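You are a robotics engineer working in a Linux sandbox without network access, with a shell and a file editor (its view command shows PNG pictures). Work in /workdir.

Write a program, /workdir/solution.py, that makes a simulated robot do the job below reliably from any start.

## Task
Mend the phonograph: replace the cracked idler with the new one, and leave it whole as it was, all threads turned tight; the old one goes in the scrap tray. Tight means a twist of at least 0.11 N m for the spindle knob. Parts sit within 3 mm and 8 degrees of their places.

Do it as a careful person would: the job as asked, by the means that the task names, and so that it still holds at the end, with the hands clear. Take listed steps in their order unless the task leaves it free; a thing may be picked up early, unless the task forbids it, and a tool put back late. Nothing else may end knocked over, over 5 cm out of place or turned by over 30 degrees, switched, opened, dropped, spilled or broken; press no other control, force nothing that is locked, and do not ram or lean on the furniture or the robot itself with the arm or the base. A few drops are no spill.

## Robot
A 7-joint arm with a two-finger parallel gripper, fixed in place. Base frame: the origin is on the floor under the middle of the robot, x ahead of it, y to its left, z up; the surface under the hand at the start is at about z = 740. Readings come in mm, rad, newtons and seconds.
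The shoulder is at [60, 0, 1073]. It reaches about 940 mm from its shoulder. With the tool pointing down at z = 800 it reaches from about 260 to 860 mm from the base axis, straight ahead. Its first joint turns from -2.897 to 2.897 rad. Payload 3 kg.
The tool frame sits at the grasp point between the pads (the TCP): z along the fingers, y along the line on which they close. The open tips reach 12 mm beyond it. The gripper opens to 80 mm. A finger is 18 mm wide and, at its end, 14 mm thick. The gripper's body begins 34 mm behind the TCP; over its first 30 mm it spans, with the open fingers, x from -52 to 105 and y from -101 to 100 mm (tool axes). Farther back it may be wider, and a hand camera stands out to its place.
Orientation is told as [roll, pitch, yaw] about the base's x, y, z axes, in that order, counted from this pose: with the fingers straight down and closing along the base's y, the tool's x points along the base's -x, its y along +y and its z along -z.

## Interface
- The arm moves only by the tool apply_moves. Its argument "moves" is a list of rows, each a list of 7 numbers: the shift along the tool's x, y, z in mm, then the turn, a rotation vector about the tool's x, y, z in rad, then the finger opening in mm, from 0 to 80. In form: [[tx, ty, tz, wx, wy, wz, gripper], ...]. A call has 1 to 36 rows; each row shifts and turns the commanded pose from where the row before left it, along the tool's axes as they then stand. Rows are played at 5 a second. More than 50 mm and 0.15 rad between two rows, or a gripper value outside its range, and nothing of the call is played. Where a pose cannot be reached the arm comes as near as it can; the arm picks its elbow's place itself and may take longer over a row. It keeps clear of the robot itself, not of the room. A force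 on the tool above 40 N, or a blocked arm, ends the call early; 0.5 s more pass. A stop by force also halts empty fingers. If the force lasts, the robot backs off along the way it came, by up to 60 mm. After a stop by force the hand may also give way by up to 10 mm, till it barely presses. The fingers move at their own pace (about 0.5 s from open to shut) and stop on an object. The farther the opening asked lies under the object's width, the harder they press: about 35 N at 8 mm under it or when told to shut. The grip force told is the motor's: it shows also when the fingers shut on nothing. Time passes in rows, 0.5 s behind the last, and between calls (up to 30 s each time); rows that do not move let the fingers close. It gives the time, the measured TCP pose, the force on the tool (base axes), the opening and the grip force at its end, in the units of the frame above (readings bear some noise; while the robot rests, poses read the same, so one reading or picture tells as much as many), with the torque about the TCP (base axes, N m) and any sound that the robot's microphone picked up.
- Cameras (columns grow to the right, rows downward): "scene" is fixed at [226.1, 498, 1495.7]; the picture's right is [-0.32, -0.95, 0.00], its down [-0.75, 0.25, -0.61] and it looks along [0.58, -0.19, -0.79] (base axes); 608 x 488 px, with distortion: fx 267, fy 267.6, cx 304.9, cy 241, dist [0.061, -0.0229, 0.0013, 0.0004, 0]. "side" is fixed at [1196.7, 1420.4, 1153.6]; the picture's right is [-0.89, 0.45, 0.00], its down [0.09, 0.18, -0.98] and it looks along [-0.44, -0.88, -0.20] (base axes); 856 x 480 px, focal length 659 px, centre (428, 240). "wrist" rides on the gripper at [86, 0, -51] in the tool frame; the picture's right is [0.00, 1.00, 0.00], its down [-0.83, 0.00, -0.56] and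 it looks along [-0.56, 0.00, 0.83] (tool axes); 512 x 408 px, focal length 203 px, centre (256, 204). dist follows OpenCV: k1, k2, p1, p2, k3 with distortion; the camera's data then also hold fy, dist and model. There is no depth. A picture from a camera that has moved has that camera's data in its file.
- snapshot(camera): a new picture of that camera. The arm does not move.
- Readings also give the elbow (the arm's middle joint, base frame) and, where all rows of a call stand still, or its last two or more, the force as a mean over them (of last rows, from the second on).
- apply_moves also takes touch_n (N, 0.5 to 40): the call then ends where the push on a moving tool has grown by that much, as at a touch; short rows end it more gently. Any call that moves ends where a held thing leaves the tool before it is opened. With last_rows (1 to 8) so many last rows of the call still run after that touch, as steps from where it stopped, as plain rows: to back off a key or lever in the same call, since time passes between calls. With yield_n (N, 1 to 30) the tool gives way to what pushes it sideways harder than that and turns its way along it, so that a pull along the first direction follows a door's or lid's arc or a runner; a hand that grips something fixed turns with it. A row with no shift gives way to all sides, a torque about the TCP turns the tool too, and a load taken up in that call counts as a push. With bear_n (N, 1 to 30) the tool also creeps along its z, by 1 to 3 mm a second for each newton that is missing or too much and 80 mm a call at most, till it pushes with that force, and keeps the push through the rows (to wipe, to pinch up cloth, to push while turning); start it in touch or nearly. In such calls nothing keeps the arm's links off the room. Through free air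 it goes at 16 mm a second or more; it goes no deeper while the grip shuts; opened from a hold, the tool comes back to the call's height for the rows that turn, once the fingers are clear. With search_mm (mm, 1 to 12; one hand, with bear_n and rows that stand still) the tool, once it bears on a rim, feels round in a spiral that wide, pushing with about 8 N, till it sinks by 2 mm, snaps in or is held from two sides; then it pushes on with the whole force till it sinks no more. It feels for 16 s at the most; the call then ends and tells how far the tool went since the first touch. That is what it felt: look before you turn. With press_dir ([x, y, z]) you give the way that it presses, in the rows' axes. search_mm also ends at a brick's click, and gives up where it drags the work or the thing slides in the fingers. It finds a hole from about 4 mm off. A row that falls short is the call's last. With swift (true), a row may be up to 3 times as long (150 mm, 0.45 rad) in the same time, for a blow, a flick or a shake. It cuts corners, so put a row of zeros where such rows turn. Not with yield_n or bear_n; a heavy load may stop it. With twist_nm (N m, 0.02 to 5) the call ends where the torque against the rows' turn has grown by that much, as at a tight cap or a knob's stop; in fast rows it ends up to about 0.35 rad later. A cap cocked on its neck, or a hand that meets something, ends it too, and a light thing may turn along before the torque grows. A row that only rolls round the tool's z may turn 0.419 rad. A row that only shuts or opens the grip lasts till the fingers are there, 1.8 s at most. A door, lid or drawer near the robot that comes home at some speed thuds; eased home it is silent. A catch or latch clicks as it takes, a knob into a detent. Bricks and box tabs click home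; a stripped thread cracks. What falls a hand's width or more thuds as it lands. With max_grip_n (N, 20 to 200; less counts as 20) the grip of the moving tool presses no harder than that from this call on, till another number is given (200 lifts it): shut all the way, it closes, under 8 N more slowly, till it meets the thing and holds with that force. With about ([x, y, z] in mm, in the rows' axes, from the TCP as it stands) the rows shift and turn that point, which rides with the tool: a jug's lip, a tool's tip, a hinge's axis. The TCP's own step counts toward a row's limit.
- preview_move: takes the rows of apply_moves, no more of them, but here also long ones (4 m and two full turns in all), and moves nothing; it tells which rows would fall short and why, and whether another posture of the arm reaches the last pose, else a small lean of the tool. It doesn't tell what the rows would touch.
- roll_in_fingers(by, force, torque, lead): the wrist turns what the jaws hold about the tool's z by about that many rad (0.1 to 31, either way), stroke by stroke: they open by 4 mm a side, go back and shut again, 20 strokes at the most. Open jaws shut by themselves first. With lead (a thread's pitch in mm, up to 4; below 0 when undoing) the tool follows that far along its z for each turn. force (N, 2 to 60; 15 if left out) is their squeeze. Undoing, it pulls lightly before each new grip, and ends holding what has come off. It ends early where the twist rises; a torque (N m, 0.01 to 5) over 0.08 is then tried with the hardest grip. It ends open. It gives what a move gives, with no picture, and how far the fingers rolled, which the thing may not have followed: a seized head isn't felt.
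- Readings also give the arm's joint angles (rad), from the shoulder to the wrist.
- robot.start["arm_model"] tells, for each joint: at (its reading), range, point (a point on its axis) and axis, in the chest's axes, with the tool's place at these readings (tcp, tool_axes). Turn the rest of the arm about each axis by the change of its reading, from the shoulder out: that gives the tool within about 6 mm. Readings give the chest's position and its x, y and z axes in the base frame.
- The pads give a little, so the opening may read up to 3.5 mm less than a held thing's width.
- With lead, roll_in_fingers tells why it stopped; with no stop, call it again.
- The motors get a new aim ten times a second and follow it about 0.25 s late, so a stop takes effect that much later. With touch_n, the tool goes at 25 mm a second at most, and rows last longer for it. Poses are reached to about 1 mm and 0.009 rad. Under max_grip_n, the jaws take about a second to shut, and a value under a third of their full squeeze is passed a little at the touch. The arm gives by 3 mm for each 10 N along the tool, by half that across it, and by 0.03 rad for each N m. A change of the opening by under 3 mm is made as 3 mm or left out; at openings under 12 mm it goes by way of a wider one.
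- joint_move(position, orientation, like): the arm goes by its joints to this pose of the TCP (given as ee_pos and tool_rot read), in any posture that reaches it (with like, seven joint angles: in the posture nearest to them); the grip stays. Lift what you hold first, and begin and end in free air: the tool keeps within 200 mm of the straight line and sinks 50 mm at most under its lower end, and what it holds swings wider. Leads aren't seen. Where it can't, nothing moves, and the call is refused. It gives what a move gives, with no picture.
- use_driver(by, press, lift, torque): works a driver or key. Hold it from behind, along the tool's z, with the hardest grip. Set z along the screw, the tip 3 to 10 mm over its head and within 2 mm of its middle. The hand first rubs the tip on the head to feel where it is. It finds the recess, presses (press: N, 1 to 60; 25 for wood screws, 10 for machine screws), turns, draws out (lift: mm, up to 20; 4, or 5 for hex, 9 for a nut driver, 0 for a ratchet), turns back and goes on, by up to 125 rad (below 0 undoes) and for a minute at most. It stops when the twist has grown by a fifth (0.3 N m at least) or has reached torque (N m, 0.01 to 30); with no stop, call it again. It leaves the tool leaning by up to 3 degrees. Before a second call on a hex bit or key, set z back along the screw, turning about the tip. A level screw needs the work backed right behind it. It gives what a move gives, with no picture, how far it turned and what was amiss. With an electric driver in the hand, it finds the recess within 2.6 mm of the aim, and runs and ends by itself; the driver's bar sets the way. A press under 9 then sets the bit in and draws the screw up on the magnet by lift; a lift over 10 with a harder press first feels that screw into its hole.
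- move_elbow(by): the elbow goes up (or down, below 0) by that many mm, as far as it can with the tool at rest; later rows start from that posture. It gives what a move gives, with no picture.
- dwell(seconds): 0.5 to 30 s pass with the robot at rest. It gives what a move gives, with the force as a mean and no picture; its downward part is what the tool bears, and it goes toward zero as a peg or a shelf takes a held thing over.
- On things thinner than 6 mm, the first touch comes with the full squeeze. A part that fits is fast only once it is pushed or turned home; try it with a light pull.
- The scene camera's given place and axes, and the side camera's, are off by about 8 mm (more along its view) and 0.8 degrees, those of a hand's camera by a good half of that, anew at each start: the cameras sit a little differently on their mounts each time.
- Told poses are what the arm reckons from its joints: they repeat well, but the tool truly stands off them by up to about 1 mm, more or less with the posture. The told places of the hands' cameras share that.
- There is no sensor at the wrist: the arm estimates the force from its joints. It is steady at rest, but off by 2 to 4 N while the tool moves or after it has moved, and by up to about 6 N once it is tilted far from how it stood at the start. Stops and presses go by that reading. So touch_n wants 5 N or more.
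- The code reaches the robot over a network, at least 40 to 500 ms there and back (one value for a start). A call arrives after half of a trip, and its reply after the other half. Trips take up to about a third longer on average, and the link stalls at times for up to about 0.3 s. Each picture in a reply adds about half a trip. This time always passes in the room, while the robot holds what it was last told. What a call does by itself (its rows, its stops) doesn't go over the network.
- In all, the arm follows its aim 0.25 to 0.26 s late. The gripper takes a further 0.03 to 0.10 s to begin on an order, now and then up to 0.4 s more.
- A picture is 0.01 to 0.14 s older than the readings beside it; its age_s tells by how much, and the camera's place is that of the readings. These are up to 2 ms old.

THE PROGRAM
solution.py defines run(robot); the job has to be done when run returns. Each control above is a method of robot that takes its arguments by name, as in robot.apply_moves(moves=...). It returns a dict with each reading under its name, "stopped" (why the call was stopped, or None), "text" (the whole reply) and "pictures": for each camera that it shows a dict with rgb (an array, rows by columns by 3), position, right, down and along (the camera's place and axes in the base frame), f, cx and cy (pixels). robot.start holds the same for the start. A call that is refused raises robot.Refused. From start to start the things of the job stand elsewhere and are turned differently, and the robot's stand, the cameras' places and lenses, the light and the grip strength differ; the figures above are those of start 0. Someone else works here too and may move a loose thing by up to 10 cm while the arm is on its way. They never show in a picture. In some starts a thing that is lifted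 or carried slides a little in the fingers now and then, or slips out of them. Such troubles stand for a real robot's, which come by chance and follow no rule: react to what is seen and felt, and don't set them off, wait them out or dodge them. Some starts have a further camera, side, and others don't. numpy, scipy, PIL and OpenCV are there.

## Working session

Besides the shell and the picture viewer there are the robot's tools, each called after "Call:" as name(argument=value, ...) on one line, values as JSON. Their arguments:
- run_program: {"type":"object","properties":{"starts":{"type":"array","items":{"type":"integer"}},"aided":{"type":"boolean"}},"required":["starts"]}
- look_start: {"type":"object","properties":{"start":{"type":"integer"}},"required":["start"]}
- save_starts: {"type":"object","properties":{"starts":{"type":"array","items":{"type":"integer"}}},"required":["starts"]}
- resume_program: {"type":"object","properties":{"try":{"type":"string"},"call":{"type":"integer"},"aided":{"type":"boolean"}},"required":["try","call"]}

Start 0 reads:
clock: 0.0
ee_pos: [402.6, 113.9, 1071.9]
tool_rot: [-0.005, -0.002, 0.003]
wrist_force: [0.0, 0.0, 0.0]
moment: [0.0, 0.0, 0.0]
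grip_width: 80.0
finger_force: 0.1
joint angles: [0.3, -0.586, 0.021, 2.634, 0.007, 1.094, 0.311]
elbow: [-42.3, -30.0, 1381.9]
chest position: [-0.2, -0.0, 1073.1]
chest axes: [[1.0, 0.0, 0.0], [0.0, 1.0, 0.0], [0.0, 0.0, 1.0]]
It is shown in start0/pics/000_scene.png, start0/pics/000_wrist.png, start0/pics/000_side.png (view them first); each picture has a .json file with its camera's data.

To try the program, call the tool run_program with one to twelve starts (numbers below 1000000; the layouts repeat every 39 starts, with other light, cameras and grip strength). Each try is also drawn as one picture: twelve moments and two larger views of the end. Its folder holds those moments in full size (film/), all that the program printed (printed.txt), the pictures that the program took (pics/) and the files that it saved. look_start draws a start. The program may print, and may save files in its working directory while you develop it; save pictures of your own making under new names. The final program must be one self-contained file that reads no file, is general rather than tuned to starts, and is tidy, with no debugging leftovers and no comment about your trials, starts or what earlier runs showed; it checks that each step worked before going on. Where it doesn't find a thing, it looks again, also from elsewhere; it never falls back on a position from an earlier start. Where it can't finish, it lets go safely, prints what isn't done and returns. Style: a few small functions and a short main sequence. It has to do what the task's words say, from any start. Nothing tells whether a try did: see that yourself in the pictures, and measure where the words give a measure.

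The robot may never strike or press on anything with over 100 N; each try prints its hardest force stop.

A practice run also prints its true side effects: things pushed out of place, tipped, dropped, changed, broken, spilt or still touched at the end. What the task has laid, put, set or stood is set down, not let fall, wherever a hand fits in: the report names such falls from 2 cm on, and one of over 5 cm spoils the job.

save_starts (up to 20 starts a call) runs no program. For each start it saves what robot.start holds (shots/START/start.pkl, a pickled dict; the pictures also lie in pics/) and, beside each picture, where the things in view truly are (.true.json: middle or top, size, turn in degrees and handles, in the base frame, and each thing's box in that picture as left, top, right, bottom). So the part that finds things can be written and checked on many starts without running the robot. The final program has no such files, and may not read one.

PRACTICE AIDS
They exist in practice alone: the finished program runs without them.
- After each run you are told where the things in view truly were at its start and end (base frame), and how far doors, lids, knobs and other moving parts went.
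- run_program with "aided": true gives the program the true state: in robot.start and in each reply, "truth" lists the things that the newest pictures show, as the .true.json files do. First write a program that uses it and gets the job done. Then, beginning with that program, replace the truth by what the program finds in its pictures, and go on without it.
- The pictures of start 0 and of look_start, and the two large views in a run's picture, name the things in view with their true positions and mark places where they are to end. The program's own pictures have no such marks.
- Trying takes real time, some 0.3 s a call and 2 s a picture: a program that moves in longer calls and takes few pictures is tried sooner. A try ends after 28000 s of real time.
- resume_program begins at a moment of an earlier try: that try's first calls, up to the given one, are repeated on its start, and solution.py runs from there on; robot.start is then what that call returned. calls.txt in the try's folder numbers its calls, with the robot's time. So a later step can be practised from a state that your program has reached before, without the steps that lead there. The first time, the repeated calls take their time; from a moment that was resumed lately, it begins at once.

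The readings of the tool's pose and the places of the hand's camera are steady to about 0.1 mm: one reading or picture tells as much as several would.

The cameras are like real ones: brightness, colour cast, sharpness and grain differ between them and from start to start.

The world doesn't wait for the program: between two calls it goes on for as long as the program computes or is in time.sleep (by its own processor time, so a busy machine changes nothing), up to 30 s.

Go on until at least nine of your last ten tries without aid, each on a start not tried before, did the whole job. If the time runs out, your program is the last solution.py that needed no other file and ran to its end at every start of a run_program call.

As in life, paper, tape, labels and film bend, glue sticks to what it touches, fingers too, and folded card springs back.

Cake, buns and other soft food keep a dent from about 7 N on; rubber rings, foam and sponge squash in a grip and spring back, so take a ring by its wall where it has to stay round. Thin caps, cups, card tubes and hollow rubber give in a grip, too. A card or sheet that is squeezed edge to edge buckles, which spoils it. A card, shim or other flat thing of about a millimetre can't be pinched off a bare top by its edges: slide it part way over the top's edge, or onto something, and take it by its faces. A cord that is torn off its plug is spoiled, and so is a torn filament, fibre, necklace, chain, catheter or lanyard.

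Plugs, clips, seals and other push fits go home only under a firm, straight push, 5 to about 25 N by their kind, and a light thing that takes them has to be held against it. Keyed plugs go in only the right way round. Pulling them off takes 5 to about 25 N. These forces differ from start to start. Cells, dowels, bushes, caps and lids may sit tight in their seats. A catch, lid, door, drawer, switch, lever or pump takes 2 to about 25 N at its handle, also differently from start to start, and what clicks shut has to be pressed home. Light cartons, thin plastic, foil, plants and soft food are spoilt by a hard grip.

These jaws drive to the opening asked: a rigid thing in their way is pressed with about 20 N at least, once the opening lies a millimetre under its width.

```bash
cd /workdir; ls -laR . | head -50; cat start0/pics/*.json; nproc; python3 -c "import cv2, scipy, numpy; print(cv2.__version__, scipy.__version__, numpy.__version__)"; pip list 2>/dev/null
```

```text
.:
total 16
drwxr-xr-x  4 agent agent 4096 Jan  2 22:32 .
drwxr-xr-x 22 root  root  4096 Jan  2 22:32 ..
drwxr-xr-x  2 agent agent 4096 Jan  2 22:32 pics
drwxr-xr-x  3 agent agent 4096 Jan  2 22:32 start0

./pics:
total 8
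drwxr-xr-x 2 agent agent 4096 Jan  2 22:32 .
drwxr-xr-x 4 agent agent 4096 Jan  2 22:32 ..

./start0:
total 12
drwxr-xr-x 3 agent agent 4096 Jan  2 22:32 .
drwxr-xr-x 4 agent agent 4096 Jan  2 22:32 ..
drwxr-xr-x 2 agent agent 4096 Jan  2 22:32 pics

./start0/pics:
total 1376
drwxr-xr-x 2 agent agent   4096 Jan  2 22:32 .
drwxr-xr-x 3 agent agent   4096 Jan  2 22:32 ..
-rw-r--r-- 1 agent agent    272 Jan  1  1970 000_scene.json
-rw-r--r-- 1 agent agent 463815 Jan  1  1970 000_scene.png
-rw-r--r-- 1 agent agent    198 Jan  1  1970 000_side.json
-rw-r--r-- 1 agent agent 564798 Jan  1  1970 000_side.png
-rw-r--r-- 1 agent agent    195 Jan  1  1970 000_wrist.json
-rw-r--r-- 1 agent agent 353237 Jan  1  1970 000_wrist.png
{"position": [226.1, 498.0, 1495.7], "right": [-0.317, -0.9484, 0.0], "down": [-0.7488, 0.2503, -0.6137], "along": [0.582, -0.1945, -0.7896], "f": 267.0, "cx": 304.9, "cy": 241.0, "fy": 267.6, "dist": [0.061, -0.0229, 0.0013, 0.0004, 0], "model": "radial", "age_s": 0.076}{"position": [1196.7, 1420.4, 1153.6], "right": [-0.8944, 0.4473, 0.0], "down": [0.0896, 0.1792, -0.9797], "along": [-0.4383, -0.8762, -0.2004], "f": 659.4, "cx": 428.0, "cy": 240.0, "age_s": 0.093}{"position": [315.8, 114.3, 1121.7], "right": [-0.0031, 1.0, -0.0029], "down": [0.8266, 0.0043, 0.5627], "along": [0.5627, -0.0006, -0.8266], "f": 202.6, "cx": 256.0, "cy": 204.0, "age_s": 0.071}2
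4.12.0 1.16.1 2.3.5
```

View /workdir/start0/pics/000_scene.png

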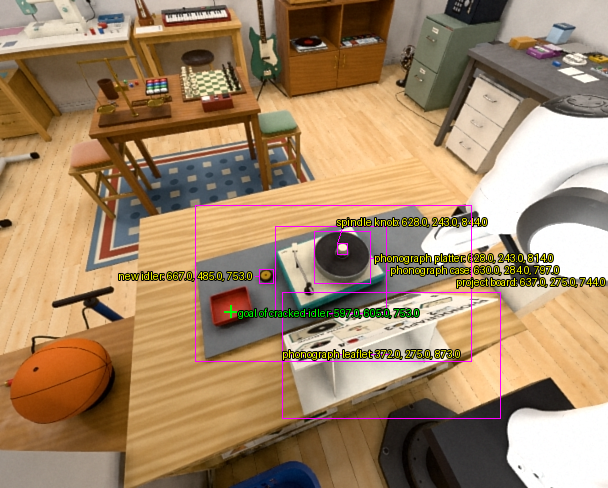

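View /workdir/start0/pics/000_wrist.png

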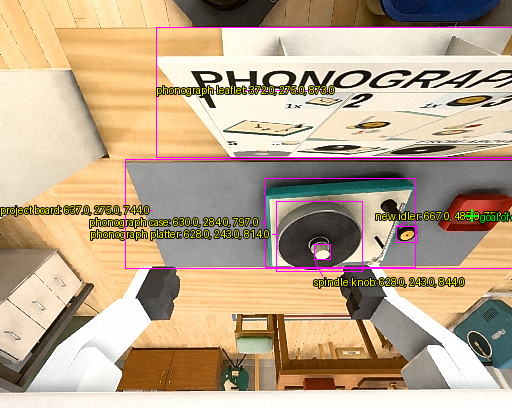

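View /workdir/start0/pics/000_side.png

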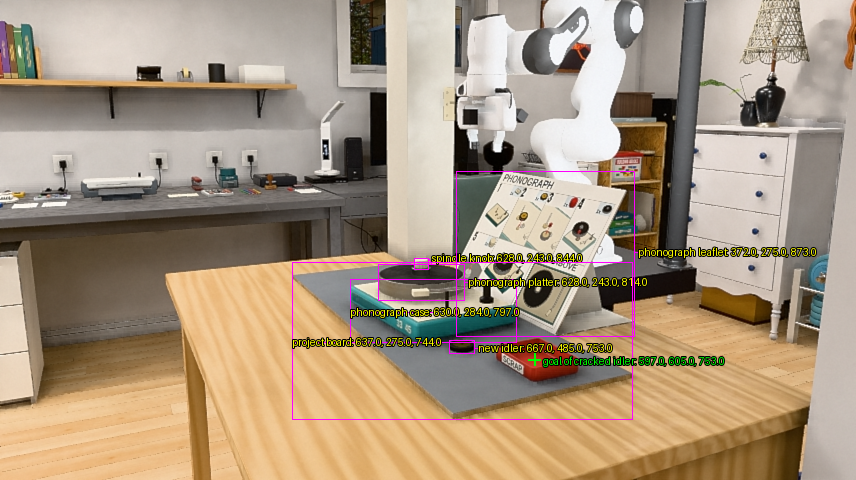

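Call:
save_starts(starts=[0,1,2,3,4,5,6,7,8,9,10,11,12,13,14,15,16,17,18,19])

```text
shots/0: start.pkl, pics/000_scene.true.json, pics/000_wrist.true.json, pics/000_side.true.json
shots/1: start.pkl, pics/000_scene.true.json, pics/000_wrist.true.json, pics/000_side.true.json
shots/2: start.pkl, pics/000_scene.true.json, pics/000_wrist.true.json, pics/000_side.true.json
shots/3: start.pkl, pics/000_scene.true.json, pics/000_wrist.true.json, pics/000_side.true.json
shots/4: start.pkl, pics/000_scene.true.json, pics/000_wrist.true.json, pics/000_side.true.json
shots/5: start.pkl, pics/000_scene.true.json, pics/000_wrist.true.json, pics/000_side.true.json
shots/6: start.pkl, pics/000_scene.true.json, pics/000_wrist.true.json, pics/000_side.true.json
shots/7: start.pkl, pics/000_scene.true.json, pics/000_wrist.true.json, pics/000_side.true.json
shots/8: start.pkl, pics/000_scene.true.json, pics/000_wrist.true.json, pics/000_side.true.json
shots/9: start.pkl, pics/000_scene.true.json, pics/000_wrist.true.json, pics/000_side.true.json
shots/10: start.pkl, pics/000_scene.true.json, pics/000_wrist.true.json, pics/000_side.true.json
shots/11: start.pkl, pics/000_scene.true.json, pics/000_wrist.true.json, pics/000_side.true.json
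shots/12: start.pkl, pics/000_scene.true.json, pics/000_wrist.true.json, pics/000_side.true.json
shots/13: start.pkl, pics/000_scene.true.json, pics/000_wrist.true.json, pics/000_side.true.json
shots/14: start.pkl, pics/000_scene.true.json, pics/000_wrist.true.json, pics/000_side.true.json
shots/15: start.pkl, pics/000_scene.true.json, pics/000_wrist.true.json, pics/000_side.true.json
shots/16: start.pkl, pics/000_scene.true.json, pics/000_wrist.true.json, pics/000_side.true.json
shots/17: start.pkl, pics/000_scene.true.json, pics/000_wrist.true.json, pics/000_side.true.json
shots/18: start.pkl, pics/000_scene.true.json, pics/000_wrist.true.json, pics/000_side.true.json
shots/19: start.pkl, pics/000_scene.true.json, pics/000_wrist.true.json, pics/000_side.true.json
```

```bash
cd /workdir; ls -R shots | head -40; cat shots/0/pics/*.true.json
```

```text
shots:
0
1
10
11
12
13
14
15
16
17
18
19
2
3
4
5
6
7
8
9

shots/0:
pics
start.pkl

shots/0/pics:
000_scene.json
000_scene.png
000_scene.true.json
000_side.json
000_side.png
000_side.true.json
000_wrist.json
000_wrist.png
000_wrist.true.json

shots/1:
pics
start.pkl
{"time_s": 0.0, "things": [{"name": "phonograph case", "centre": [630.0, 284.0, 797.0], "size": [290.0, 220.0, 97.0], "yaw": 94.0, "tilt": 0, "foot_top_z": [749.0, 846.0], "box": [275, 226, 386, 313]}, {"name": "new idler", "centre": [667.0, 485.0, 753.0], "size": [44.0, 44.0, 9.0], "yaw": 90.0, "tilt": 0, "foot_top_z": [749.0, 758.0], "box": [259, 269, 273, 283]}, {"name": "phonograph platter", "centre": [628.0, 243.0, 814.0], "size": [175.0, 175.0, 43.0], "yaw": 94.0, "tilt": 0, "foot_top_z": [793.0, 836.0], "box": [314, 231, 370, 283]}, {"name": "spindle knob", "centre": [628.0, 243.0, 844.0], "size": [28.0, 28.0, 16.0], "yaw": 94.0, "tilt": 0, "foot_top_z":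 [836.0, 852.0], "box": [337, 243, 347, 254]}, {"name": "scrap tray", "top": [597.0, 605.0, 753.0], "size": [104.0, 84.0], "yaw": 90.0}, {"name": "phonograph leaflet", "centre": [372.0, 275.0, 873.0], "size": [420.0, 193.0, 265.0], "yaw": 90.0, "tilt": 0, "foot_top_z": [740.0, 1005.0], "box": [282, 292, 500, 418]}, {"name": "project board", "centre": [637.0, 275.0, 744.0], "size": [840.0, 320.0, 9.0], "yaw": 90.0, "tilt": 0, "foot_top_z": [740.0, 749.0], "box": [195, 205, 471, 361]}]}{"time_s": 0.0, "things": [{"name": "phonograph case", "centre": [630.0, 284.0, 797.0], "size": [290.0, 220.0, 97.0], "yaw": 94.0, "tilt": 0, "foot_top_z": [749.0, 846.0], "box": [350, 279, 516, 342]}, {"name": "new idler", "centre": [667.0, 485.0, 753.0], "size": [44.0, 44.0, 9.0], "yaw": 90.0, "tilt": 0, "foot_top_z": [749.0, 758.0], "box": [449, 340, 474, 353]}, {"name": "phonograph platter", "centre": [628.0, 243.0, 814.0], "size": [175.0, 175.0, 43.0], "yaw": 94.0, "tilt": 0, "foot_top_z": [793.0, 836.0], "box": [378, 264, 464, 300]}, {"name": "spindle knob", "centre": [628.0, 243.0, 844.0], "size": [28.0, 28.0, 16.0], "yaw": 94.0, "tilt": 0, "foot_top_z": [836.0, 852.0], "box": [414, 258, 428, 269]}, {"name": "scrap tray", "top": [597.0, 605.0, 753.0], "size": [104.0, 84.0], "yaw": 90.0}, {"name": "phonograph leaflet", "centre": [372.0, 275.0, 873.0], "size": [420.0, 193.0, 265.0], "yaw": 90.0, "tilt": 0, "foot_top_z": [740.0, 1005.0], "box": [456, 171, 634, 336]}, {"name": "project board", "centre": [637.0, 275.0, 744.0], "size": [840.0, 320.0, 9.0], "yaw": 90.0, "tilt": 0, "foot_top_z": [740.0, 749.0], "box": [292, 262, 632, 419]}]}{"time_s": 0.0, "things": [{"name": "phonograph case", "centre": [630.0, 284.0, 797.0], "size": [290.0, 220.0, 97.0], "yaw": 94.0, "tilt": 0, "foot_top_z":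 [749.0, 846.0], "box": [265, 178, 415, 267]}, {"name": "new idler", "centre": [667.0, 485.0, 753.0], "size": [44.0, 44.0, 9.0], "yaw": 90.0, "tilt": 0, "foot_top_z": [749.0, 758.0], "box": [396, 226, 417, 242]}, {"name": "phonograph platter", "centre": [628.0, 243.0, 814.0], "size": [175.0, 175.0, 43.0], "yaw": 94.0, "tilt": 0, "foot_top_z": [793.0, 836.0], "box": [276, 201, 362, 271]}, {"name": "spindle knob", "centre": [628.0, 243.0, 844.0], "size": [28.0, 28.0, 16.0], "yaw": 94.0, "tilt": 0, "foot_top_z": [836.0, 852.0], "box": [314, 244, 330, 259]}, {"name": "scrap tray", "top": [597.0, 605.0, 753.0], "size": [104.0, 84.0], "yaw": 90.0}, {"name": "phonograph leaflet", "centre": [372.0, 275.0, 873.0], "size": [420.0, 193.0, 265.0], "yaw": 90.0, "tilt": 0, "foot_top_z": [740.0, 1005.0], "box": [156, 27, 512, 157]}, {"name": "project board", "centre": [637.0, 275.0, 744.0], "size": [840.0, 320.0, 9.0], "yaw": 90.0, "tilt": 0, "foot_top_z": [740.0, 749.0], "box": [125, 159, 512, 268]}]}
```

Call:
save_starts(starts=[20,21,22,23,24,25,26,27,28,29,30,31,32,33,34,35,36,37,38])

```text
shots/20: start.pkl, pics/000_scene.true.json, pics/000_wrist.true.json, pics/000_side.true.json
shots/21: start.pkl, pics/000_scene.true.json, pics/000_wrist.true.json, pics/000_side.true.json
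shots/22: start.pkl, pics/000_scene.true.json, pics/000_wrist.true.json, pics/000_side.true.json
shots/23: start.pkl, pics/000_scene.true.json, pics/000_wrist.true.json, pics/000_side.true.json
shots/24: start.pkl, pics/000_scene.true.json, pics/000_wrist.true.json, pics/000_side.true.json
shots/25: start.pkl, pics/000_scene.true.json, pics/000_wrist.true.json, pics/000_side.true.json
shots/26: start.pkl, pics/000_scene.true.json, pics/000_wrist.true.json, pics/000_side.true.json
shots/27: start.pkl, pics/000_scene.true.json, pics/000_wrist.true.json, pics/000_side.true.json
shots/28: start.pkl, pics/000_scene.true.json, pics/000_wrist.true.json, pics/000_side.true.json
shots/29: start.pkl, pics/000_scene.true.json, pics/000_wrist.true.json, pics/000_side.true.json
shots/30: start.pkl, pics/000_scene.true.json, pics/000_wrist.true.json, pics/000_side.true.json
shots/31: start.pkl, pics/000_scene.true.json, pics/000_wrist.true.json, pics/000_side.true.json
shots/32: start.pkl, pics/000_scene.true.json, pics/000_wrist.true.json, pics/000_side.true.json
shots/33: start.pkl, pics/000_scene.true.json, pics/000_wrist.true.json, pics/000_side.true.json
shots/34: start.pkl, pics/000_scene.true.json, pics/000_wrist.true.json, pics/000_side.true.json
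shots/35: start.pkl, pics/000_scene.true.json, pics/000_wrist.true.json, pics/000_side.true.json
shots/36: start.pkl, pics/000_scene.true.json, pics/000_wrist.true.json, pics/000_side.true.json
shots/37: start.pkl, pics/000_scene.true.json, pics/000_wrist.true.json, pics/000_side.true.json
shots/38: start.pkl, pics/000_scene.true.json, pics/000_wrist.true.json, pics/000_side.true.json
```

```bash
cd /workdir; cat > tab.py <<'E'
import json,pickle,glob,os
for s in range(39):
    if not os.path.exists(f'shots/{s}'): continue
    st=pickle.load(open(f'shots/{s}/start.pkl','rb'))
    T={}
    for f in glob.glob(f'shots/{s}/pics/*.true.json'):
        for t in json.load(open(f))['things']: T[t['name']]=t
    print('==',s,st['ee_pos'],st['tool_rot'],list(st['pictures']))
    for k,t in sorted(T.items()):
        print('   ',k,t.get('centre',t.get('top')),t['size'],t['yaw'],t.get('foot_top_z'))
E
python3 tab.py | head -150; python3 -c "
import pickle
st=pickle.load(open('/workdir/shots/0/start.pkl','rb'))
for k,v in st.items():
    if k!='pictures': print(k,':',v)
print({k:{a:(b if a!='rgb' else b.shape) for a,b in v.items()} for k,v in st['pictures'].items()})
"
```

```text
== 0 [402.6, 113.9, 1071.9] [-0.005, -0.002, 0.003] ['scene', 'wrist', 'side']
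    new idler [667.0, 485.0, 753.0] [44.0, 44.0, 9.0] 90.0 [749.0, 758.0]
    phonograph case [630.0, 284.0, 797.0] [290.0, 220.0, 97.0] 94.0 [749.0, 846.0]
    phonograph leaflet [372.0, 275.0, 873.0] [420.0, 193.0, 265.0] 90.0 [740.0, 1005.0]
    phonograph platter [628.0, 243.0, 814.0] [175.0, 175.0, 43.0] 94.0 [793.0, 836.0]
    project board [637.0, 275.0, 744.0] [840.0, 320.0, 9.0] 90.0 [740.0, 749.0]
    scrap tray [597.0, 605.0, 753.0] [104.0, 84.0] 90.0 None
    spindle knob [628.0, 243.0, 844.0] [28.0, 28.0, 16.0] 94.0 [836.0, 852.0]
== 1 [374.6, 87.2, 1120.9] [0.0, 0.0, 0.0] ['scene', 'wrist', 'side']
    new idler [667.0, 485.0, 753.0] [44.0, 44.0, 9.0] 90.0 [749.0, 758.0]
    phonograph case [661.0, 275.0, 797.0] [290.0, 220.0, 97.0] 92.0 [749.0, 846.0]
    phonograph leaflet [372.0, 275.0, 873.0] [420.0, 193.0, 265.0] 90.0 [740.0, 1005.0]
    phonograph platter [657.0, 235.0, 814.0] [175.0, 175.0, 43.0] 92.0 [793.0, 836.0]
    scrap tray [597.0, 605.0, 753.0] [104.0, 84.0] 90.0 None
    spindle knob [657.0, 235.0, 844.0] [28.0, 28.0, 16.0] 92.0 [836.0, 852.0]
== 2 [478.2, -14.8, 1102.5] [0.0, 0.0, 0.0] ['scene', 'wrist', 'side']
    new idler [667.0, 335.0, 753.0] [44.0, 44.0, 9.0] 90.0 [749.0, 758.0]
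    phonograph case [661.0, 134.0, 797.0] [290.0, 220.0, 97.0] 87.0 [749.0, 846.0]
    phonograph leaflet [372.0, 125.0, 873.0] [420.0, 193.0, 265.0] 90.0 [740.0, 1005.0]
    phonograph platter [654.0, 95.0, 814.0] [175.0, 175.0, 43.0] 87.0 [793.0, 836.0]
    project board [637.0, 125.0, 744.0] [840.0, 320.0, 9.0] 90.0 [740.0, 749.0]
    scrap tray [597.0, 455.0, 753.0] [104.0, 84.0] 90.0 None
    spindle knob [654.0, 95.0, 844.0] [28.0, 28.0, 16.0] 87.0 [836.0, 852.0]
== 3 [374.2, -168.9, 1082.8] [0.0, 0.0, 0.002] ['scene', 'wrist', 'side']
    new idler [767.0, 385.0, 753.0] [44.0, 44.0, 9.0] 90.0 [749.0, 758.0]
    phonograph case [731.0, 182.0, 797.0] [290.0, 220.0, 97.0] 94.0 [749.0, 846.0]
    phonograph leaflet [472.0, 175.0, 873.0] [420.0, 193.0, 265.0] 90.0 [740.0, 1005.0]
    phonograph platter [729.0, 141.0, 814.0] [175.0, 175.0, 43.0] 94.0 [793.0, 836.0]
    scrap tray [697.0, 505.0, 753.0] [104.0, 84.0] 90.0 None
    spindle knob [729.0, 141.0, 844.0] [28.0, 28.0, 16.0] 94.0 [836.0, 852.0]
== 4 [531.6, -128.3, 1051.5] [0.0, 0.003, 0.0] ['scene', 'wrist', 'side']
    new idler [717.0, 385.0, 753.0] [44.0, 44.0, 9.0] 90.0 [749.0, 758.0]
    phonograph case [704.0, 187.0, 797.0] [290.0, 220.0, 97.0] 83.0 [749.0, 846.0]
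    phonograph leaflet [422.0, 175.0, 873.0] [420.0, 193.0, 265.0] 90.0 [740.0, 1005.0]
    phonograph platter [694.0, 148.0, 814.0] [175.0, 175.0, 43.0] 83.0 [793.0, 836.0]
    scrap tray [647.0, 505.0, 753.0] [104.0, 84.0] 90.0 None
    spindle knob [694.0, 148.0, 844.0] [28.0, 28.0, 16.0] 83.0 [836.0, 852.0]
== 5 [408.9, 171.3, 1069.6] [0.0, 0.0, 0.0] ['scene', 'wrist', 'side']
    new idler [667.0, 435.0, 753.0] [44.0, 44.0, 9.0] 90.0 [749.0, 758.0]
    phonograph case [621.0, 240.0, 797.0] [290.0, 220.0, 97.0] 85.0 [749.0, 846.0]
    phonograph leaflet [372.0, 225.0, 873.0] [420.0, 193.0, 265.0] 90.0 [740.0, 1005.0]
    phonograph platter [613.0, 200.0, 814.0] [175.0, 175.0, 43.0] 85.0 [793.0, 836.0]
    project board [637.0, 225.0, 744.0] [840.0, 320.0, 9.0] 90.0 [740.0, 749.0]
    scrap tray [597.0, 555.0, 753.0] [104.0, 84.0] 90.0 None
    spindle knob [613.0, 200.0, 844.0] [28.0, 28.0, 16.0] 85.0 [836.0, 852.0]
== 6 [401.4, -146.7, 1049.4] [0.0, 0.0, 0.002] ['scene', 'wrist', 'side']
    new idler [667.0, 385.0, 753.0] [44.0, 44.0, 9.0] 90.0 [749.0, 758.0]
    phonograph case [610.0, 197.0, 797.0] [290.0, 220.0, 97.0] 88.0 [749.0, 846.0]
    phonograph leaflet [372.0, 175.0, 873.0] [420.0, 193.0, 265.0] 90.0 [740.0, 1005.0]
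    phonograph platter [603.0, 157.0, 814.0] [175.0, 175.0, 43.0] 88.0 [793.0, 836.0]
    scrap tray [597.0, 505.0, 753.0] [104.0, 84.0] 90.0 None
    spindle knob [603.0, 157.0, 844.0] [28.0, 28.0, 16.0] 88.0 [836.0, 852.0]
== 7 [386.9, 292.2, 1124.7] [0.0, 0.002, 0.0] ['scene', 'wrist', 'side']
    new idler [667.0, 435.0, 753.0] [44.0, 44.0, 9.0] 90.0 [749.0, 758.0]
    phonograph case [626.0, 230.0, 797.0] [290.0, 220.0, 97.0] 96.0 [749.0, 846.0]
    phonograph leaflet [372.0, 225.0, 873.0] [420.0, 193.0, 265.0] 90.0 [740.0, 1005.0]
    phonograph platter [625.0, 190.0, 814.0] [175.0, 175.0, 43.0] 96.0 [793.0, 836.0]
    scrap tray [597.0, 555.0, 753.0] [104.0, 84.0] 90.0 None
    spindle knob [625.0, 190.0, 844.0] [28.0, 28.0, 16.0] 96.0 [836.0, 852.0]
== 8 [539.1, -150.2, 1101.5] [-0.002, 0.0, 0.0] ['scene', 'wrist', 'side']
    new idler [667.0, 485.0, 753.0] [44.0, 44.0, 9.0] 90.0 [749.0, 758.0]
    phonograph case [635.0, 285.0, 797.0] [290.0, 220.0, 97.0] 99.0 [749.0, 846.0]
    phonograph platter [636.0, 245.0, 814.0] [175.0, 175.0, 43.0] 99.0 [793.0, 836.0]
    scrap tray [597.0, 605.0, 753.0] [104.0, 84.0] 90.0 None
    spindle knob [636.0, 245.0, 844.0] [28.0, 28.0, 16.0] 99.0 [836.0, 852.0]
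== 9 [317.4, 461.8, 1068.6] [0.0, 0.0, 0.0] ['scene', 'wrist', 'side']
    new idler [667.0, 485.0, 753.0] [44.0, 44.0, 9.0] 90.0 [749.0, 758.0]
    phonograph case [622.0, 291.0, 797.0] [290.0, 220.0, 97.0] 84.0 [749.0, 846.0]
    phonograph leaflet [372.0, 275.0, 873.0] [420.0, 193.0, 265.0] 90.0 [740.0, 1005.0]
    phonograph platter [613.0, 252.0, 814.0] [175.0, 175.0, 43.0] 84.0 [793.0, 836.0]
    scrap tray [597.0, 605.0, 761.0] [110.0, 90.0, 24.0] 90.0 [749.0, 773.0]
    spindle knob [613.0, 252.0, 844.0] [28.0, 28.0, 16.0] 84.0 [836.0, 852.0]
== 10 [404.8, 387.0, 1034.4] [0.0, -0.002, 0.0] ['scene', 'wrist', 'side']
    new idler [767.0, 385.0, 753.0] [44.0, 44.0, 9.0] 90.0 [749.0, 758.0]
    phonograph case [709.0, 198.0, 797.0] [290.0, 220.0, 97.0] 89.0 [749.0, 846.0]
    phonograph leaflet [472.0, 175.0, 873.0] [420.0, 193.0, 265.0] 90.0 [740.0, 1005.0]
    phonograph platter [704.0, 158.0, 814.0] [175.0, 175.0, 43.0] 89.0 [793.0, 836.0]
    scrap tray [697.0, 505.0, 761.0] [110.0, 90.0, 24.0] 90.0 [749.0, 773.0]
    spindle knob [704.0, 158.0, 844.0] [28.0, 28.0, 16.0] 89.0 [836.0, 852.0]
== 11 [377.1, 120.8, 1066.6] [0.0, 0.0, 0.002] ['scene', 'wrist', 'side']
    new idler [767.0, 285.0, 753.0] [44.0, 44.0, 9.0] 90.0 [749.0, 758.0]
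    phonograph case [737.0, 75.0, 797.0] [290.0, 220.0, 97.0] 90.0 [749.0, 846.0]
    phonograph leaflet [472.0, 75.0, 873.0] [420.0, 193.0, 265.0] 90.0 [740.0, 1005.0]
    phonograph platter [732.0, 35.0, 814.0] [175.0, 175.0, 43.0] 90.0 [793.0, 836.0]
    scrap tray [697.0, 405.0, 753.0] [104.0, 84.0] 90.0 None
    spindle knob [732.0, 35.0, 844.0] [28.0, 28.0, 16.0] 90.0 [836.0, 852.0]
== 12 [477.6, 184.7, 1045.0] [0.0, 0.0, 0.0] ['scene', 'wrist', 'side']
    new idler [667.0, 385.0, 753.0] [44.0, 44.0, 9.0] 90.0 [749.0, 758.0]
    phonograph case [610.0, 174.0, 797.0] [290.0, 220.0, 97.0] 88.0 [749.0, 846.0]
    phonograph leaflet [372.0, 175.0, 873.0] [420.0, 193.0, 265.0] 90.0 [740.0, 1005.0]
    phonograph platter [603.0, 134.0, 814.0] [175.0, 175.0, 43.0] 88.0 [793.0, 836.0]
    project board [637.0, 175.0, 744.0] [840.0, 320.0, 9.0] 90.0 [740.0, 749.0]
    scrap tray [597.0, 505.0, 761.0] [110.0, 90.0, 24.0] 90.0 [749.0, 773.0]
    spindle knob [603.0, 134.0, 844.0] [28.0, 28.0, 16.0] 88.0 [836.0, 852.0]
== 13 [502.2, -191.1, 1022.2] [0.0, 0.0, 0.0] ['scene', 'wrist', 'side']
    new idler [767.0, 335.0, 753.0] [44.0, 44.0, 9.0] 90.0 [749.0, 758.0]
    phonograph case [739.0, 131.0, 797.0] [290.0, 220.0, 97.0] 89.0 [749.0, 846.0]
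    phonograph leaflet [472.0, 125.0, 873.0] [420.0, 193.0, 265.0] 90.0 [740.0, 1005.0]
    phonograph platter [733.0, 91.0, 814.0] [175.0, 175.0, 43.0] 89.0 [793.0, 836.0]
    scrap tray [697.0, 455.0, 753.0] [104.0, 84.0] 90.0 None
    spindle knob [733.0, 91.0, 844.0] [28.0, 28.0, 16.0] 89.0 [836.0, 852.0]
== 14 [402.2, 81.1, 1093.7] [0.0, 0.002, 0.0] ['scene', 'wrist', 'side']
    new idler [667.0, 485.0, 753.0] [44.0, 44.0, 9.0] 90.0 [749.0, 758.0]
    phonograph case [615.0, 272.0, 797.0] [290.0, 220.0, 97.0] 90.0 [749.0, 846.0]
    phonograph leaflet [372.0, 275.0, 873.0] [420.0, 193.0, 265.0] 90.0 [740.0, 1005.0]
    phonograph platter [610.0, 232.0, 814.0] [175.0, 175.0, 43.0] 90.0 [793.0, 836.0]
    scrap tray [597.0, 605.0, 753.0] [104.0, 84.0] 90.0 None
    spindle knob [610.0, 232.0, 844.0] [28.0, 28.0, 16.0] 90.0 [836.0, 852.0]
== 15 [529.3, -130.7, 1090.0] [0.0, 0.0, 0.0] ['scene', 'wrist', 'side']
    new idler [717.0, 335.0, 753.0] [44.0, 44.0, 9.0] 90.0 [749.0, 758.0]
    phonograph case [680.0, 126.0, 797.0] [290.0, 220.0, 97.0] 84.0 [749.0, 846.0]
    phonograph leaflet [422.0, 125.0, 873.0] [420.0, 193.0, 265.0] 90.0 [740.0, 1005.0]
    phonograph platter [671.0, 87.0, 814.0] [175.0, 175.0, 43.0] 84.0 [793.0, 836.0]
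    scrap tray [647.0, 455.0, 753.0] [104.0, 84.0] 90.0 None
    spindle knob [671.0, 87.0, 844.0] [28.0, 28.0, 16.0] 84.0 [836.0, 852.0]
== 16 [360.5, 325.1, 1060.0] [0.002, 0.0, 0.0] ['scene', 'wrist', 'side']
    new idler [770.0, 380.0, 753.0] [44.0, 44.0, 9.0] 90.0 [749.0, 758.0]
    phonograph case [741.0, 169.0, 797.0] [290.0, 220.0, 97.0] 90.0 [749.0, 846.0]
    phonograph leaflet [472.0, 175.0, 873.0] [420.0, 193.0, 265.0] 90.0 [740.0, 1005.0]
    phonograph platter [736.0, 129.0, 814.0] [175.0, 175.0, 43.0] 90.0 [793.0, 836.0]
    scrap tray [699.0, 499.0, 753.0] [104.0, 84.0] 90.0 None
    spindle knob [736.0, 129.0, 844.0] [28.0, 28.0, 16.0] 90.0 [836.0, 852.0]
== 17 [223.2, 490.7, 1076.0] [0.002, 0.0, 0.0] ['scene', 'wrist', 'side']
    new idler [717.0, 435.0, 753.0] [44.0, 44.0, 9.0] 90.0 [749.0, 758.0]
    phonograph case [708.0, 245.0, 797.0] [290.0, 220.0, 97.0] 95.0 [749.0, 846.0]
    phonograph leaflet [420.0, 186.0, 873.0] [420.0, 193.0, 265.0] 90.0 [740.0, 1005.0]
    phonograph platter [707.0, 204.0, 814.0] [175.0, 175.0, 43.0] 95.0 [793.0, 836.0]
    scrap tray [647.0, 555.0, 753.0] [104.0, 84.0] 90.0 None
    spindle knob [706.0, 204.0, 844.0] [28.0, 28.0, 16.0] 95.0 [836.0, 852.0]
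== 18 [306.7, 389.5, 1109.7] [0.0, 0.0, 0.0] ['scene', 'wrist', 'side']
    new idler [667.0, 485.0, 753.0] [44.0, 44.0, 9.0] 90.0 [749.0, 758.0]
    phonograph case [660.0, 275.0, 797.0] [290.0, 220.0, 97.0] 93.0 [749.0, 846.0]
    phonograph leaflet [372.0, 275.0, 873.0] [420.0, 193.0, 265.0] 90.0 [740.0, 1005.0]
    phonograph platter [658.0, 235.0, 814.0] [175.0, 175.0, 43.0] 93.0 [793.0, 836.0]
    scrap tray [597.0, 605.0, 753.0] [104.0, 84.0] 90.0 None
    spindle knob [658.0, 235.0, 844.0] [28.0, 28.0, 16.0] 93.0 [836.0, 852.0]
== 19 [347.8, -187.7, 1085.6] [0.0, 0.0, 0.0] ['scene', 'wrist', 'side']
    new idler [767.0, 335.0, 753.0] [44.0, 44.0, 9.0] 90.0 [749.0, 758.0]
    phonograph case [718.0, 128.0, 797.0] [290.0, 220.0, 97.0] 87.0 [749.0, 846.0]
    phonograph leaflet [472.0, 125.0, 873.0] [420.0, 193.0, 265.0] 90.0 [740.0, 1005.0]
    phonograph platter [711.0, 88.0, 814.0] [175.0, 175.0, 43.0] 87.0 [793.0, 836.0]
    scrap tray [697.0, 455.0, 753.0] [104.0, 84.0] 90.0 None
    spindle knob [711.0, 88.0, 844.0] [28.0, 28.0, 16.0] 87.0 [836.0, 852.0]
== 20 [423.1, 310.9, 1085.6] [0.0, 0.002, 0.0] ['scene', 'wrist', 'side']
    new idler [817.0, 285.0, 753.0] [44.0, 44.0, 9.0] 90.0 [749.0, 758.0]
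    phonograph case [816.0, 68.0, 797.0] [290.0, 220.0, 97.0] 90.0 [749.0, 846.0]
    phonograph leaflet [522.0, 75.0, 873.0] [420.0, 193.0, 265.0] 90.0 [740.0, 1005.0]
    phonograph platter [811.0, 28.0, 814.0] [175.0, 175.0, 43.0] 90.0 [793.0, 836.0]
    scrap tray [747.0, 405.0, 753.0] [104.0, 84.0] 90.0 None
    spindle knob [811.0, 28.0, 844.0] [28.0, 28.0, 16.0] 90.0 [836.0, 852.0]
stopped : None
text : clock: 0.0
ee_pos: [402.6, 113.9, 1071.9]
tool_rot: [-0.005, -0.002, 0.003]
wrist_force: [0.0, 0.0, 0.0]
moment: [0.0, 0.0, 0.0]
grip_width: 80.0
finger_force: 0.1
joint angles: [0.3, -0.586, 0.021, 2.634, 0.007, 1.094, 0.311]
elbow: [-42.3, -30.0, 1381.9]
chest position: [-0.2, -0.0, 1073.1]
chest axes: [[1.0, 0.0, 0.0], [0.0, 1.0, 0.0], [0.0, 0.0, 1.0]]
clock : 0.0
ee_pos : [402.6, 113.9, 1071.9]
tool_rot : [-0.005, -0.002, 0.003]
wrist_force : [0.0, 0.0, 0.0]
moment : [0.0, 0.0, 0.0]
grip_width : 80.0
finger_force : 0.1
joint angles : [0.3, -0.586, 0.021, 2.634, 0.007, 1.094, 0.311]
elbow : [-42.3, -30.0, 1381.9]
chest position : [-0.2, -0.0, 1073.1]
chest axes : [[1.0, 0.0, 0.0], [0.0, 1.0, 0.0], [0.0, 0.0, 1.0]]
arm_model : {'at': [0.3002, -0.58591, 0.02077, 2.63335, 0.00768, 1.0945, 0.3098], 'range': [[-2.86234, 2.86234], [-1.72788, 1.72788], [-2.86234, 2.86234], [0.10472, 3.03687], [-2.86234, 2.86234], [-0.57596, 3.12414], [-3.64774, 2.07694]], 'point': [[60.0, 0.0, 0.0], [60.0, 0.0, 0.0], [-106.9, -51.7, 263.3], [-41.8, -29.7, 308.9], [318.7, 87.5, 206.0], [318.7, 87.5, 206.0], [402.5, 114.2, 98.9]], 'axis': [[0.0, 0.0, 1.0], [-0.2956, 0.9553, 0.0], [-0.5283, -0.1635, 0.8332], [-0.3121, 0.95, -0.0115], [0.8457, 0.2723, -0.4589], [-0.3088, 0.9511, -0.0046], [0.001, -0.0045, -1.0]], 'slides': [False, False, False, False, False, False, False], 'tcp': [402.6, 113.7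, -1.1], 'tool_axes': [[-1.0, -0.004, -0.001], [-0.004, 1.0, -0.0045], [0.001, -0.0045, -1.0]]}
{'scene': {'position': array([ 226.1,  498. , 1495.7]), 'right': array([-0.317 , -0.9484,  0.    ]), 'down': array([-0.7488,  0.2503, -0.6137]), 'along': array([ 0.582 , -0.1945, -0.7896]), 'f': 267.0, 'cx': 304.9, 'cy': 241.0, 'fy': 267.6, 'dist': array([ 0.061 , -0.0229,  0.0013,  0.0004,  0.    ]), 'model': 'radial', 'age_s': 0.076, 'rgb': (488, 608, 3)}, 'wrist': {'position': array([ 315.8,  114.3, 1121.7]), 'right': array([-0.0031,  1.    , -0.0029]), 'down': array([0.8266, 0.0043, 0.5627]), 'along': array([ 5.627e-01, -6.000e-04, -8.266e-01]), 'f': 202.6, 'cx': 256.0, 'cy': 204.0, 'age_s': 0.071, 'rgb': (408, 512, 3)}, 'side': {'position': array([1196.7, 1420.4, 1153.6]), 'right': array([-0.8944,  0.4473,  0.    ]), 'down': array([ 0.0896,  0.1792, -0.9797]), 'along': array([-0.4383, -0.8762, -0.2004]), 'f': 659.4, 'cx': 428.0, 'cy': 240.0, 'age_s': 0.093, 'rgb': (480, 856, 3)}}Traceback (most recent call last):
  File "/workdir/tab.py", line 10, in <module>
    print('   ',k,t.get('centre',t.get('top')),t['size'],t['yaw'],t.get('foot_top_z'))
                                               ~^^^^^^^^
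KeyError: 'size'
```

```bash
cd /workdir; cat > tab.py <<'E'
import json,pickle,glob,os
for s in range(39):
    st=pickle.load(open(f'shots/{s}/start.pkl','rb'))
    T={}
    for f in glob.glob(f'shots/{s}/pics/*.true.json'):
        for t in json.load(open(f))['things']: T[t['name']]=t
    g=lambda k:(([int(v) for v in T[k].get('centre',T[k].get('top'))],int(T[k].get('yaw',0))) if k in T else None)
    print(s,[int(v) for v in st['ee_pos']],st['chest position'],len(st['pictures']),'pl',g('phonograph platter'),'id',g('new idler'),'tr',g('scrap tray'),'lf',g('phonograph leaflet'),[k for k in T if k not in('phonograph platter','new idler','scrap tray','phonograph leaflet','phonograph case','spindle knob','project board')])
E
python3 tab.py
python3 - <<'E'
import cv2,numpy as np
for cam in ['scene','side','wrist']:
    ims=[cv2.imread(f'/workdir/shots/{s}/pics/000_{cam}.png') for s in range(1,13)]
    ims=[cv2.resize(i,(500,380),interpolation=cv2.INTER_AREA) for i in ims]
    cv2.imwrite(f'/workdir/pics/m_{cam}.png',np.vstack([np.hstack(ims[i:i+4]) for i in range(0,12,4)]))
im=cv2.imread('/workdir/shots/0/pics/000_side.png')
cv2.imwrite('/workdir/pics/z.png',cv2.resize(im[160:420,330:650],None,fx=4,fy=4,interpolation=cv2.INTER_CUBIC))
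E
```

```text
0 [402, 113, 1071] [-0.2, -0.0, 1073.1] 3 pl ([628, 243, 814], 94) id ([667, 485, 753], 90) tr ([597, 605, 753], 90) lf ([372, 275, 873], 90) []
1 [374, 87, 1120] [-0.0, -0.0, 1073.0] 3 pl ([657, 235, 814], 92) id ([667, 485, 753], 90) tr ([597, 605, 753], 90) lf ([372, 275, 873], 90) []
2 [478, -14, 1102] [0.2, -0.3, 1073.1] 3 pl ([654, 95, 814], 87) id ([667, 335, 753], 90) tr ([597, 455, 753], 90) lf ([372, 125, 873], 90) []
3 [374, -168, 1082] [-0.1, -0.1, 1073.1] 3 pl ([729, 141, 814], 94) id ([767, 385, 753], 90) tr ([697, 505, 753], 90) lf ([472, 175, 873], 90) []
4 [531, -128, 1051] [-0.1, -0.1, 1073.0] 3 pl ([694, 148, 814], 83) id ([717, 385, 753], 90) tr ([647, 505, 753], 90) lf ([422, 175, 873], 90) []
5 [408, 171, 1069] [-0.1, -0.0, 1073.0] 3 pl ([613, 200, 814], 85) id ([667, 435, 753], 90) tr ([597, 555, 753], 90) lf ([372, 225, 873], 90) []
6 [401, -146, 1049] [-0.0, 0.1, 1073.0] 3 pl ([603, 157, 814], 88) id ([667, 385, 753], 90) tr ([597, 505, 753], 90) lf ([372, 175, 873], 90) []
7 [386, 292, 1124] [0.1, 0.0, 1073.2] 3 pl ([625, 190, 814], 96) id ([667, 435, 753], 90) tr ([597, 555, 753], 90) lf ([372, 225, 873], 90) []
8 [539, -150, 1101] [0.1, 0.0, 1073.1] 3 pl ([636, 245, 814], 99) id ([667, 485, 753], 90) tr ([597, 605, 753], 90) lf None []
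9 [317, 461, 1068] [0.0, 0.2, 1072.9] 3 pl ([613, 252, 814], 84) id ([667, 485, 753], 90) tr ([597, 605, 761], 90) lf ([372, 275, 873], 90) []
10 [404, 387, 1034] [-0.2, -0.1, 1072.9] 3 pl ([704, 158, 814], 89) id ([767, 385, 753], 90) tr ([697, 505, 761], 90) lf ([472, 175, 873], 90) []
11 [377, 120, 1066] [0.1, 0.0, 1072.9] 3 pl ([732, 35, 814], 90) id ([767, 285, 753], 90) tr ([697, 405, 753], 90) lf ([472, 75, 873], 90) []
12 [477, 184, 1045] [0.1, -0.1, 1073.1] 3 pl ([603, 134, 814], 88) id ([667, 385, 753], 90) tr ([597, 505, 761], 90) lf ([372, 175, 873], 90) []
13 [502, -191, 1022] [-0.1, -0.1, 1073.1] 3 pl ([733, 91, 814], 89) id ([767, 335, 753], 90) tr ([697, 455, 753], 90) lf ([472, 125, 873], 90) []
14 [402, 81, 1093] [-0.1, 0.0, 1073.1] 3 pl ([610, 232, 814], 90) id ([667, 485, 753], 90) tr ([597, 605, 753], 90) lf ([372, 275, 873], 90) []
15 [529, -130, 1090] [-0.0, -0.1, 1073.0] 3 pl ([671, 87, 814], 84) id ([717, 335, 753], 90) tr ([647, 455, 753], 90) lf ([422, 125, 873], 90) []
16 [360, 325, 1060] [0.0, -0.1, 1073.0] 3 pl ([736, 129, 814], 90) id ([770, 380, 753], 90) tr ([699, 499, 753], 90) lf ([472, 175, 873], 90) []
17 [223, 490, 1076] [0.2, 0.0, 1073.1] 3 pl ([707, 204, 814], 95) id ([717, 435, 753], 90) tr ([647, 555, 753], 90) lf ([420, 186, 873], 90) []
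18 [306, 389, 1109] [0.2, 0.3, 1073.1] 3 pl ([658, 235, 814], 93) id ([667, 485, 753], 90) tr ([597, 605, 753], 90) lf ([372, 275, 873], 90) []
19 [347, -187, 1085] [-0.0, -0.0, 1073.0] 3 pl ([711, 88, 814], 87) id ([767, 335, 753], 90) tr ([697, 455, 753], 90) lf ([472, 125, 873], 90) []
20 [423, 310, 1085] [0.1, -0.1, 1072.9] 3 pl ([811, 28, 814], 90) id ([817, 285, 753], 90) tr ([747, 405, 753], 90) lf ([522, 75, 873], 90) []
21 [162, 361, 1067] [0.1, 0.0, 1072.8] 3 pl ([691, 198, 814], 94) id ([717, 435, 753], 90) tr ([647, 555, 753], 90) lf ([422, 225, 873], 90) []
22 [407, 228, 1085] [-0.2, 0.0, 1073.1] 3 pl ([709, 152, 814], 92) id ([767, 385, 753], 90) tr ([697, 505, 753], 90) lf ([472, 175, 873], 90) []
23 [387, 370, 1065] [-0.0, -0.1, 1072.9] 3 pl ([633, 152, 814], 85) id ([667, 385, 753], 90) tr ([597, 505, 761], 90) lf ([372, 175, 873], 90) []
24 [481, 55, 1054] [0.1, 0.1, 1073.1] 3 pl ([660, 195, 814], 93) id ([667, 435, 753], 90) tr ([597, 555, 753], 90) lf ([372, 225, 873], 90) ['red t-shirt']
25 [376, 282, 1044] [-0.0, 0.1, 1073.2] 3 pl ([652, 142, 814], 89) id ([667, 385, 753], 90) tr ([597, 505, 761], 90) lf ([372, 175, 873], 90) []
26 [413, 253, 1073] [-0.1, 0.2, 1073.2] 3 pl ([655, 99, 814], 86) id ([667, 335, 753], 90) tr ([597, 455, 761], 90) lf ([372, 125, 873], 90) []
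27 [345, 404, 1093] [-0.1, -0.0, 1073.0] 3 pl ([732, 135, 814], 90) id ([767, 385, 753], 90) tr ([697, 505, 753], 90) lf ([472, 175, 873], 90) []
28 [294, 385, 1116] [-0.2, 0.0, 1073.1] 3 pl ([679, 101, 814], 97) id ([717, 335, 753], 90) tr ([647, 455, 753], 90) lf ([422, 125, 873], 90) []
29 [558, -19, 1056] [-0.1, 0.1, 1073.2] 3 pl ([679, 142, 814], 92) id ([717, 385, 753], 90) tr ([647, 505, 753], 90) lf ([422, 175, 873], 90) []
30 [483, -161, 1105] [0.0, -0.1, 1073.0] 3 pl ([682, 85, 814], 90) id ([717, 335, 753], 90) tr ([647, 455, 753], 90) lf ([422, 125, 873], 90) []
31 [453, 273, 1038] [-0.1, 0.0, 1073.1] 3 pl ([673, 97, 814], 82) id ([717, 335, 753], 90) tr ([647, 455, 761], 90) lf ([422, 125, 873], 90) []
32 [450, -109, 1113] [0.0, -0.1, 1073.0] 3 pl ([600, 87, 814], 92) id ([667, 335, 753], 90) tr ([597, 455, 753], 90) lf ([372, 125, 873], 90) []
33 [389, 130, 1125] [0.1, 0.1, 1073.0] 3 pl ([658, 256, 814], 88) id ([667, 485, 753], 90) tr ([597, 605, 753], 90) lf ([372, 275, 873], 90) []
34 [374, -167, 1099] [0.0, 0.1, 1073.1] 3 pl ([667, 150, 814], 97) id ([717, 385, 753], 90) tr ([647, 505, 753], 90) lf ([422, 175, 873], 90) []
35 [330, 407, 1072] [-0.1, 0.2, 1073.1] 3 pl ([712, 145, 814], 89) id ([717, 385, 753], 90) tr ([647, 505, 753], 90) lf ([422, 175, 873], 90) []
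36 [419, -243, 1055] [0.1, 0.0, 1073.0] 3 pl ([710, 49, 814], 90) id ([717, 285, 753], 90) tr ([647, 405, 753], 90) lf ([422, 75, 873], 90) []
37 [465, -136, 1084] [0.0, -0.1, 1072.9] 3 pl ([632, 85, 814], 90) id ([667, 335, 753], 90) tr ([597, 455, 753], 90) lf ([372, 125, 873], 90) []
38 [470, 136, 1112] [-0.1, 0.2, 1073.1] 3 pl ([632, 85, 814], 90) id ([667, 335, 753], 90) tr ([597, 455, 753], 90) lf ([372, 125, 873], 90) []
```

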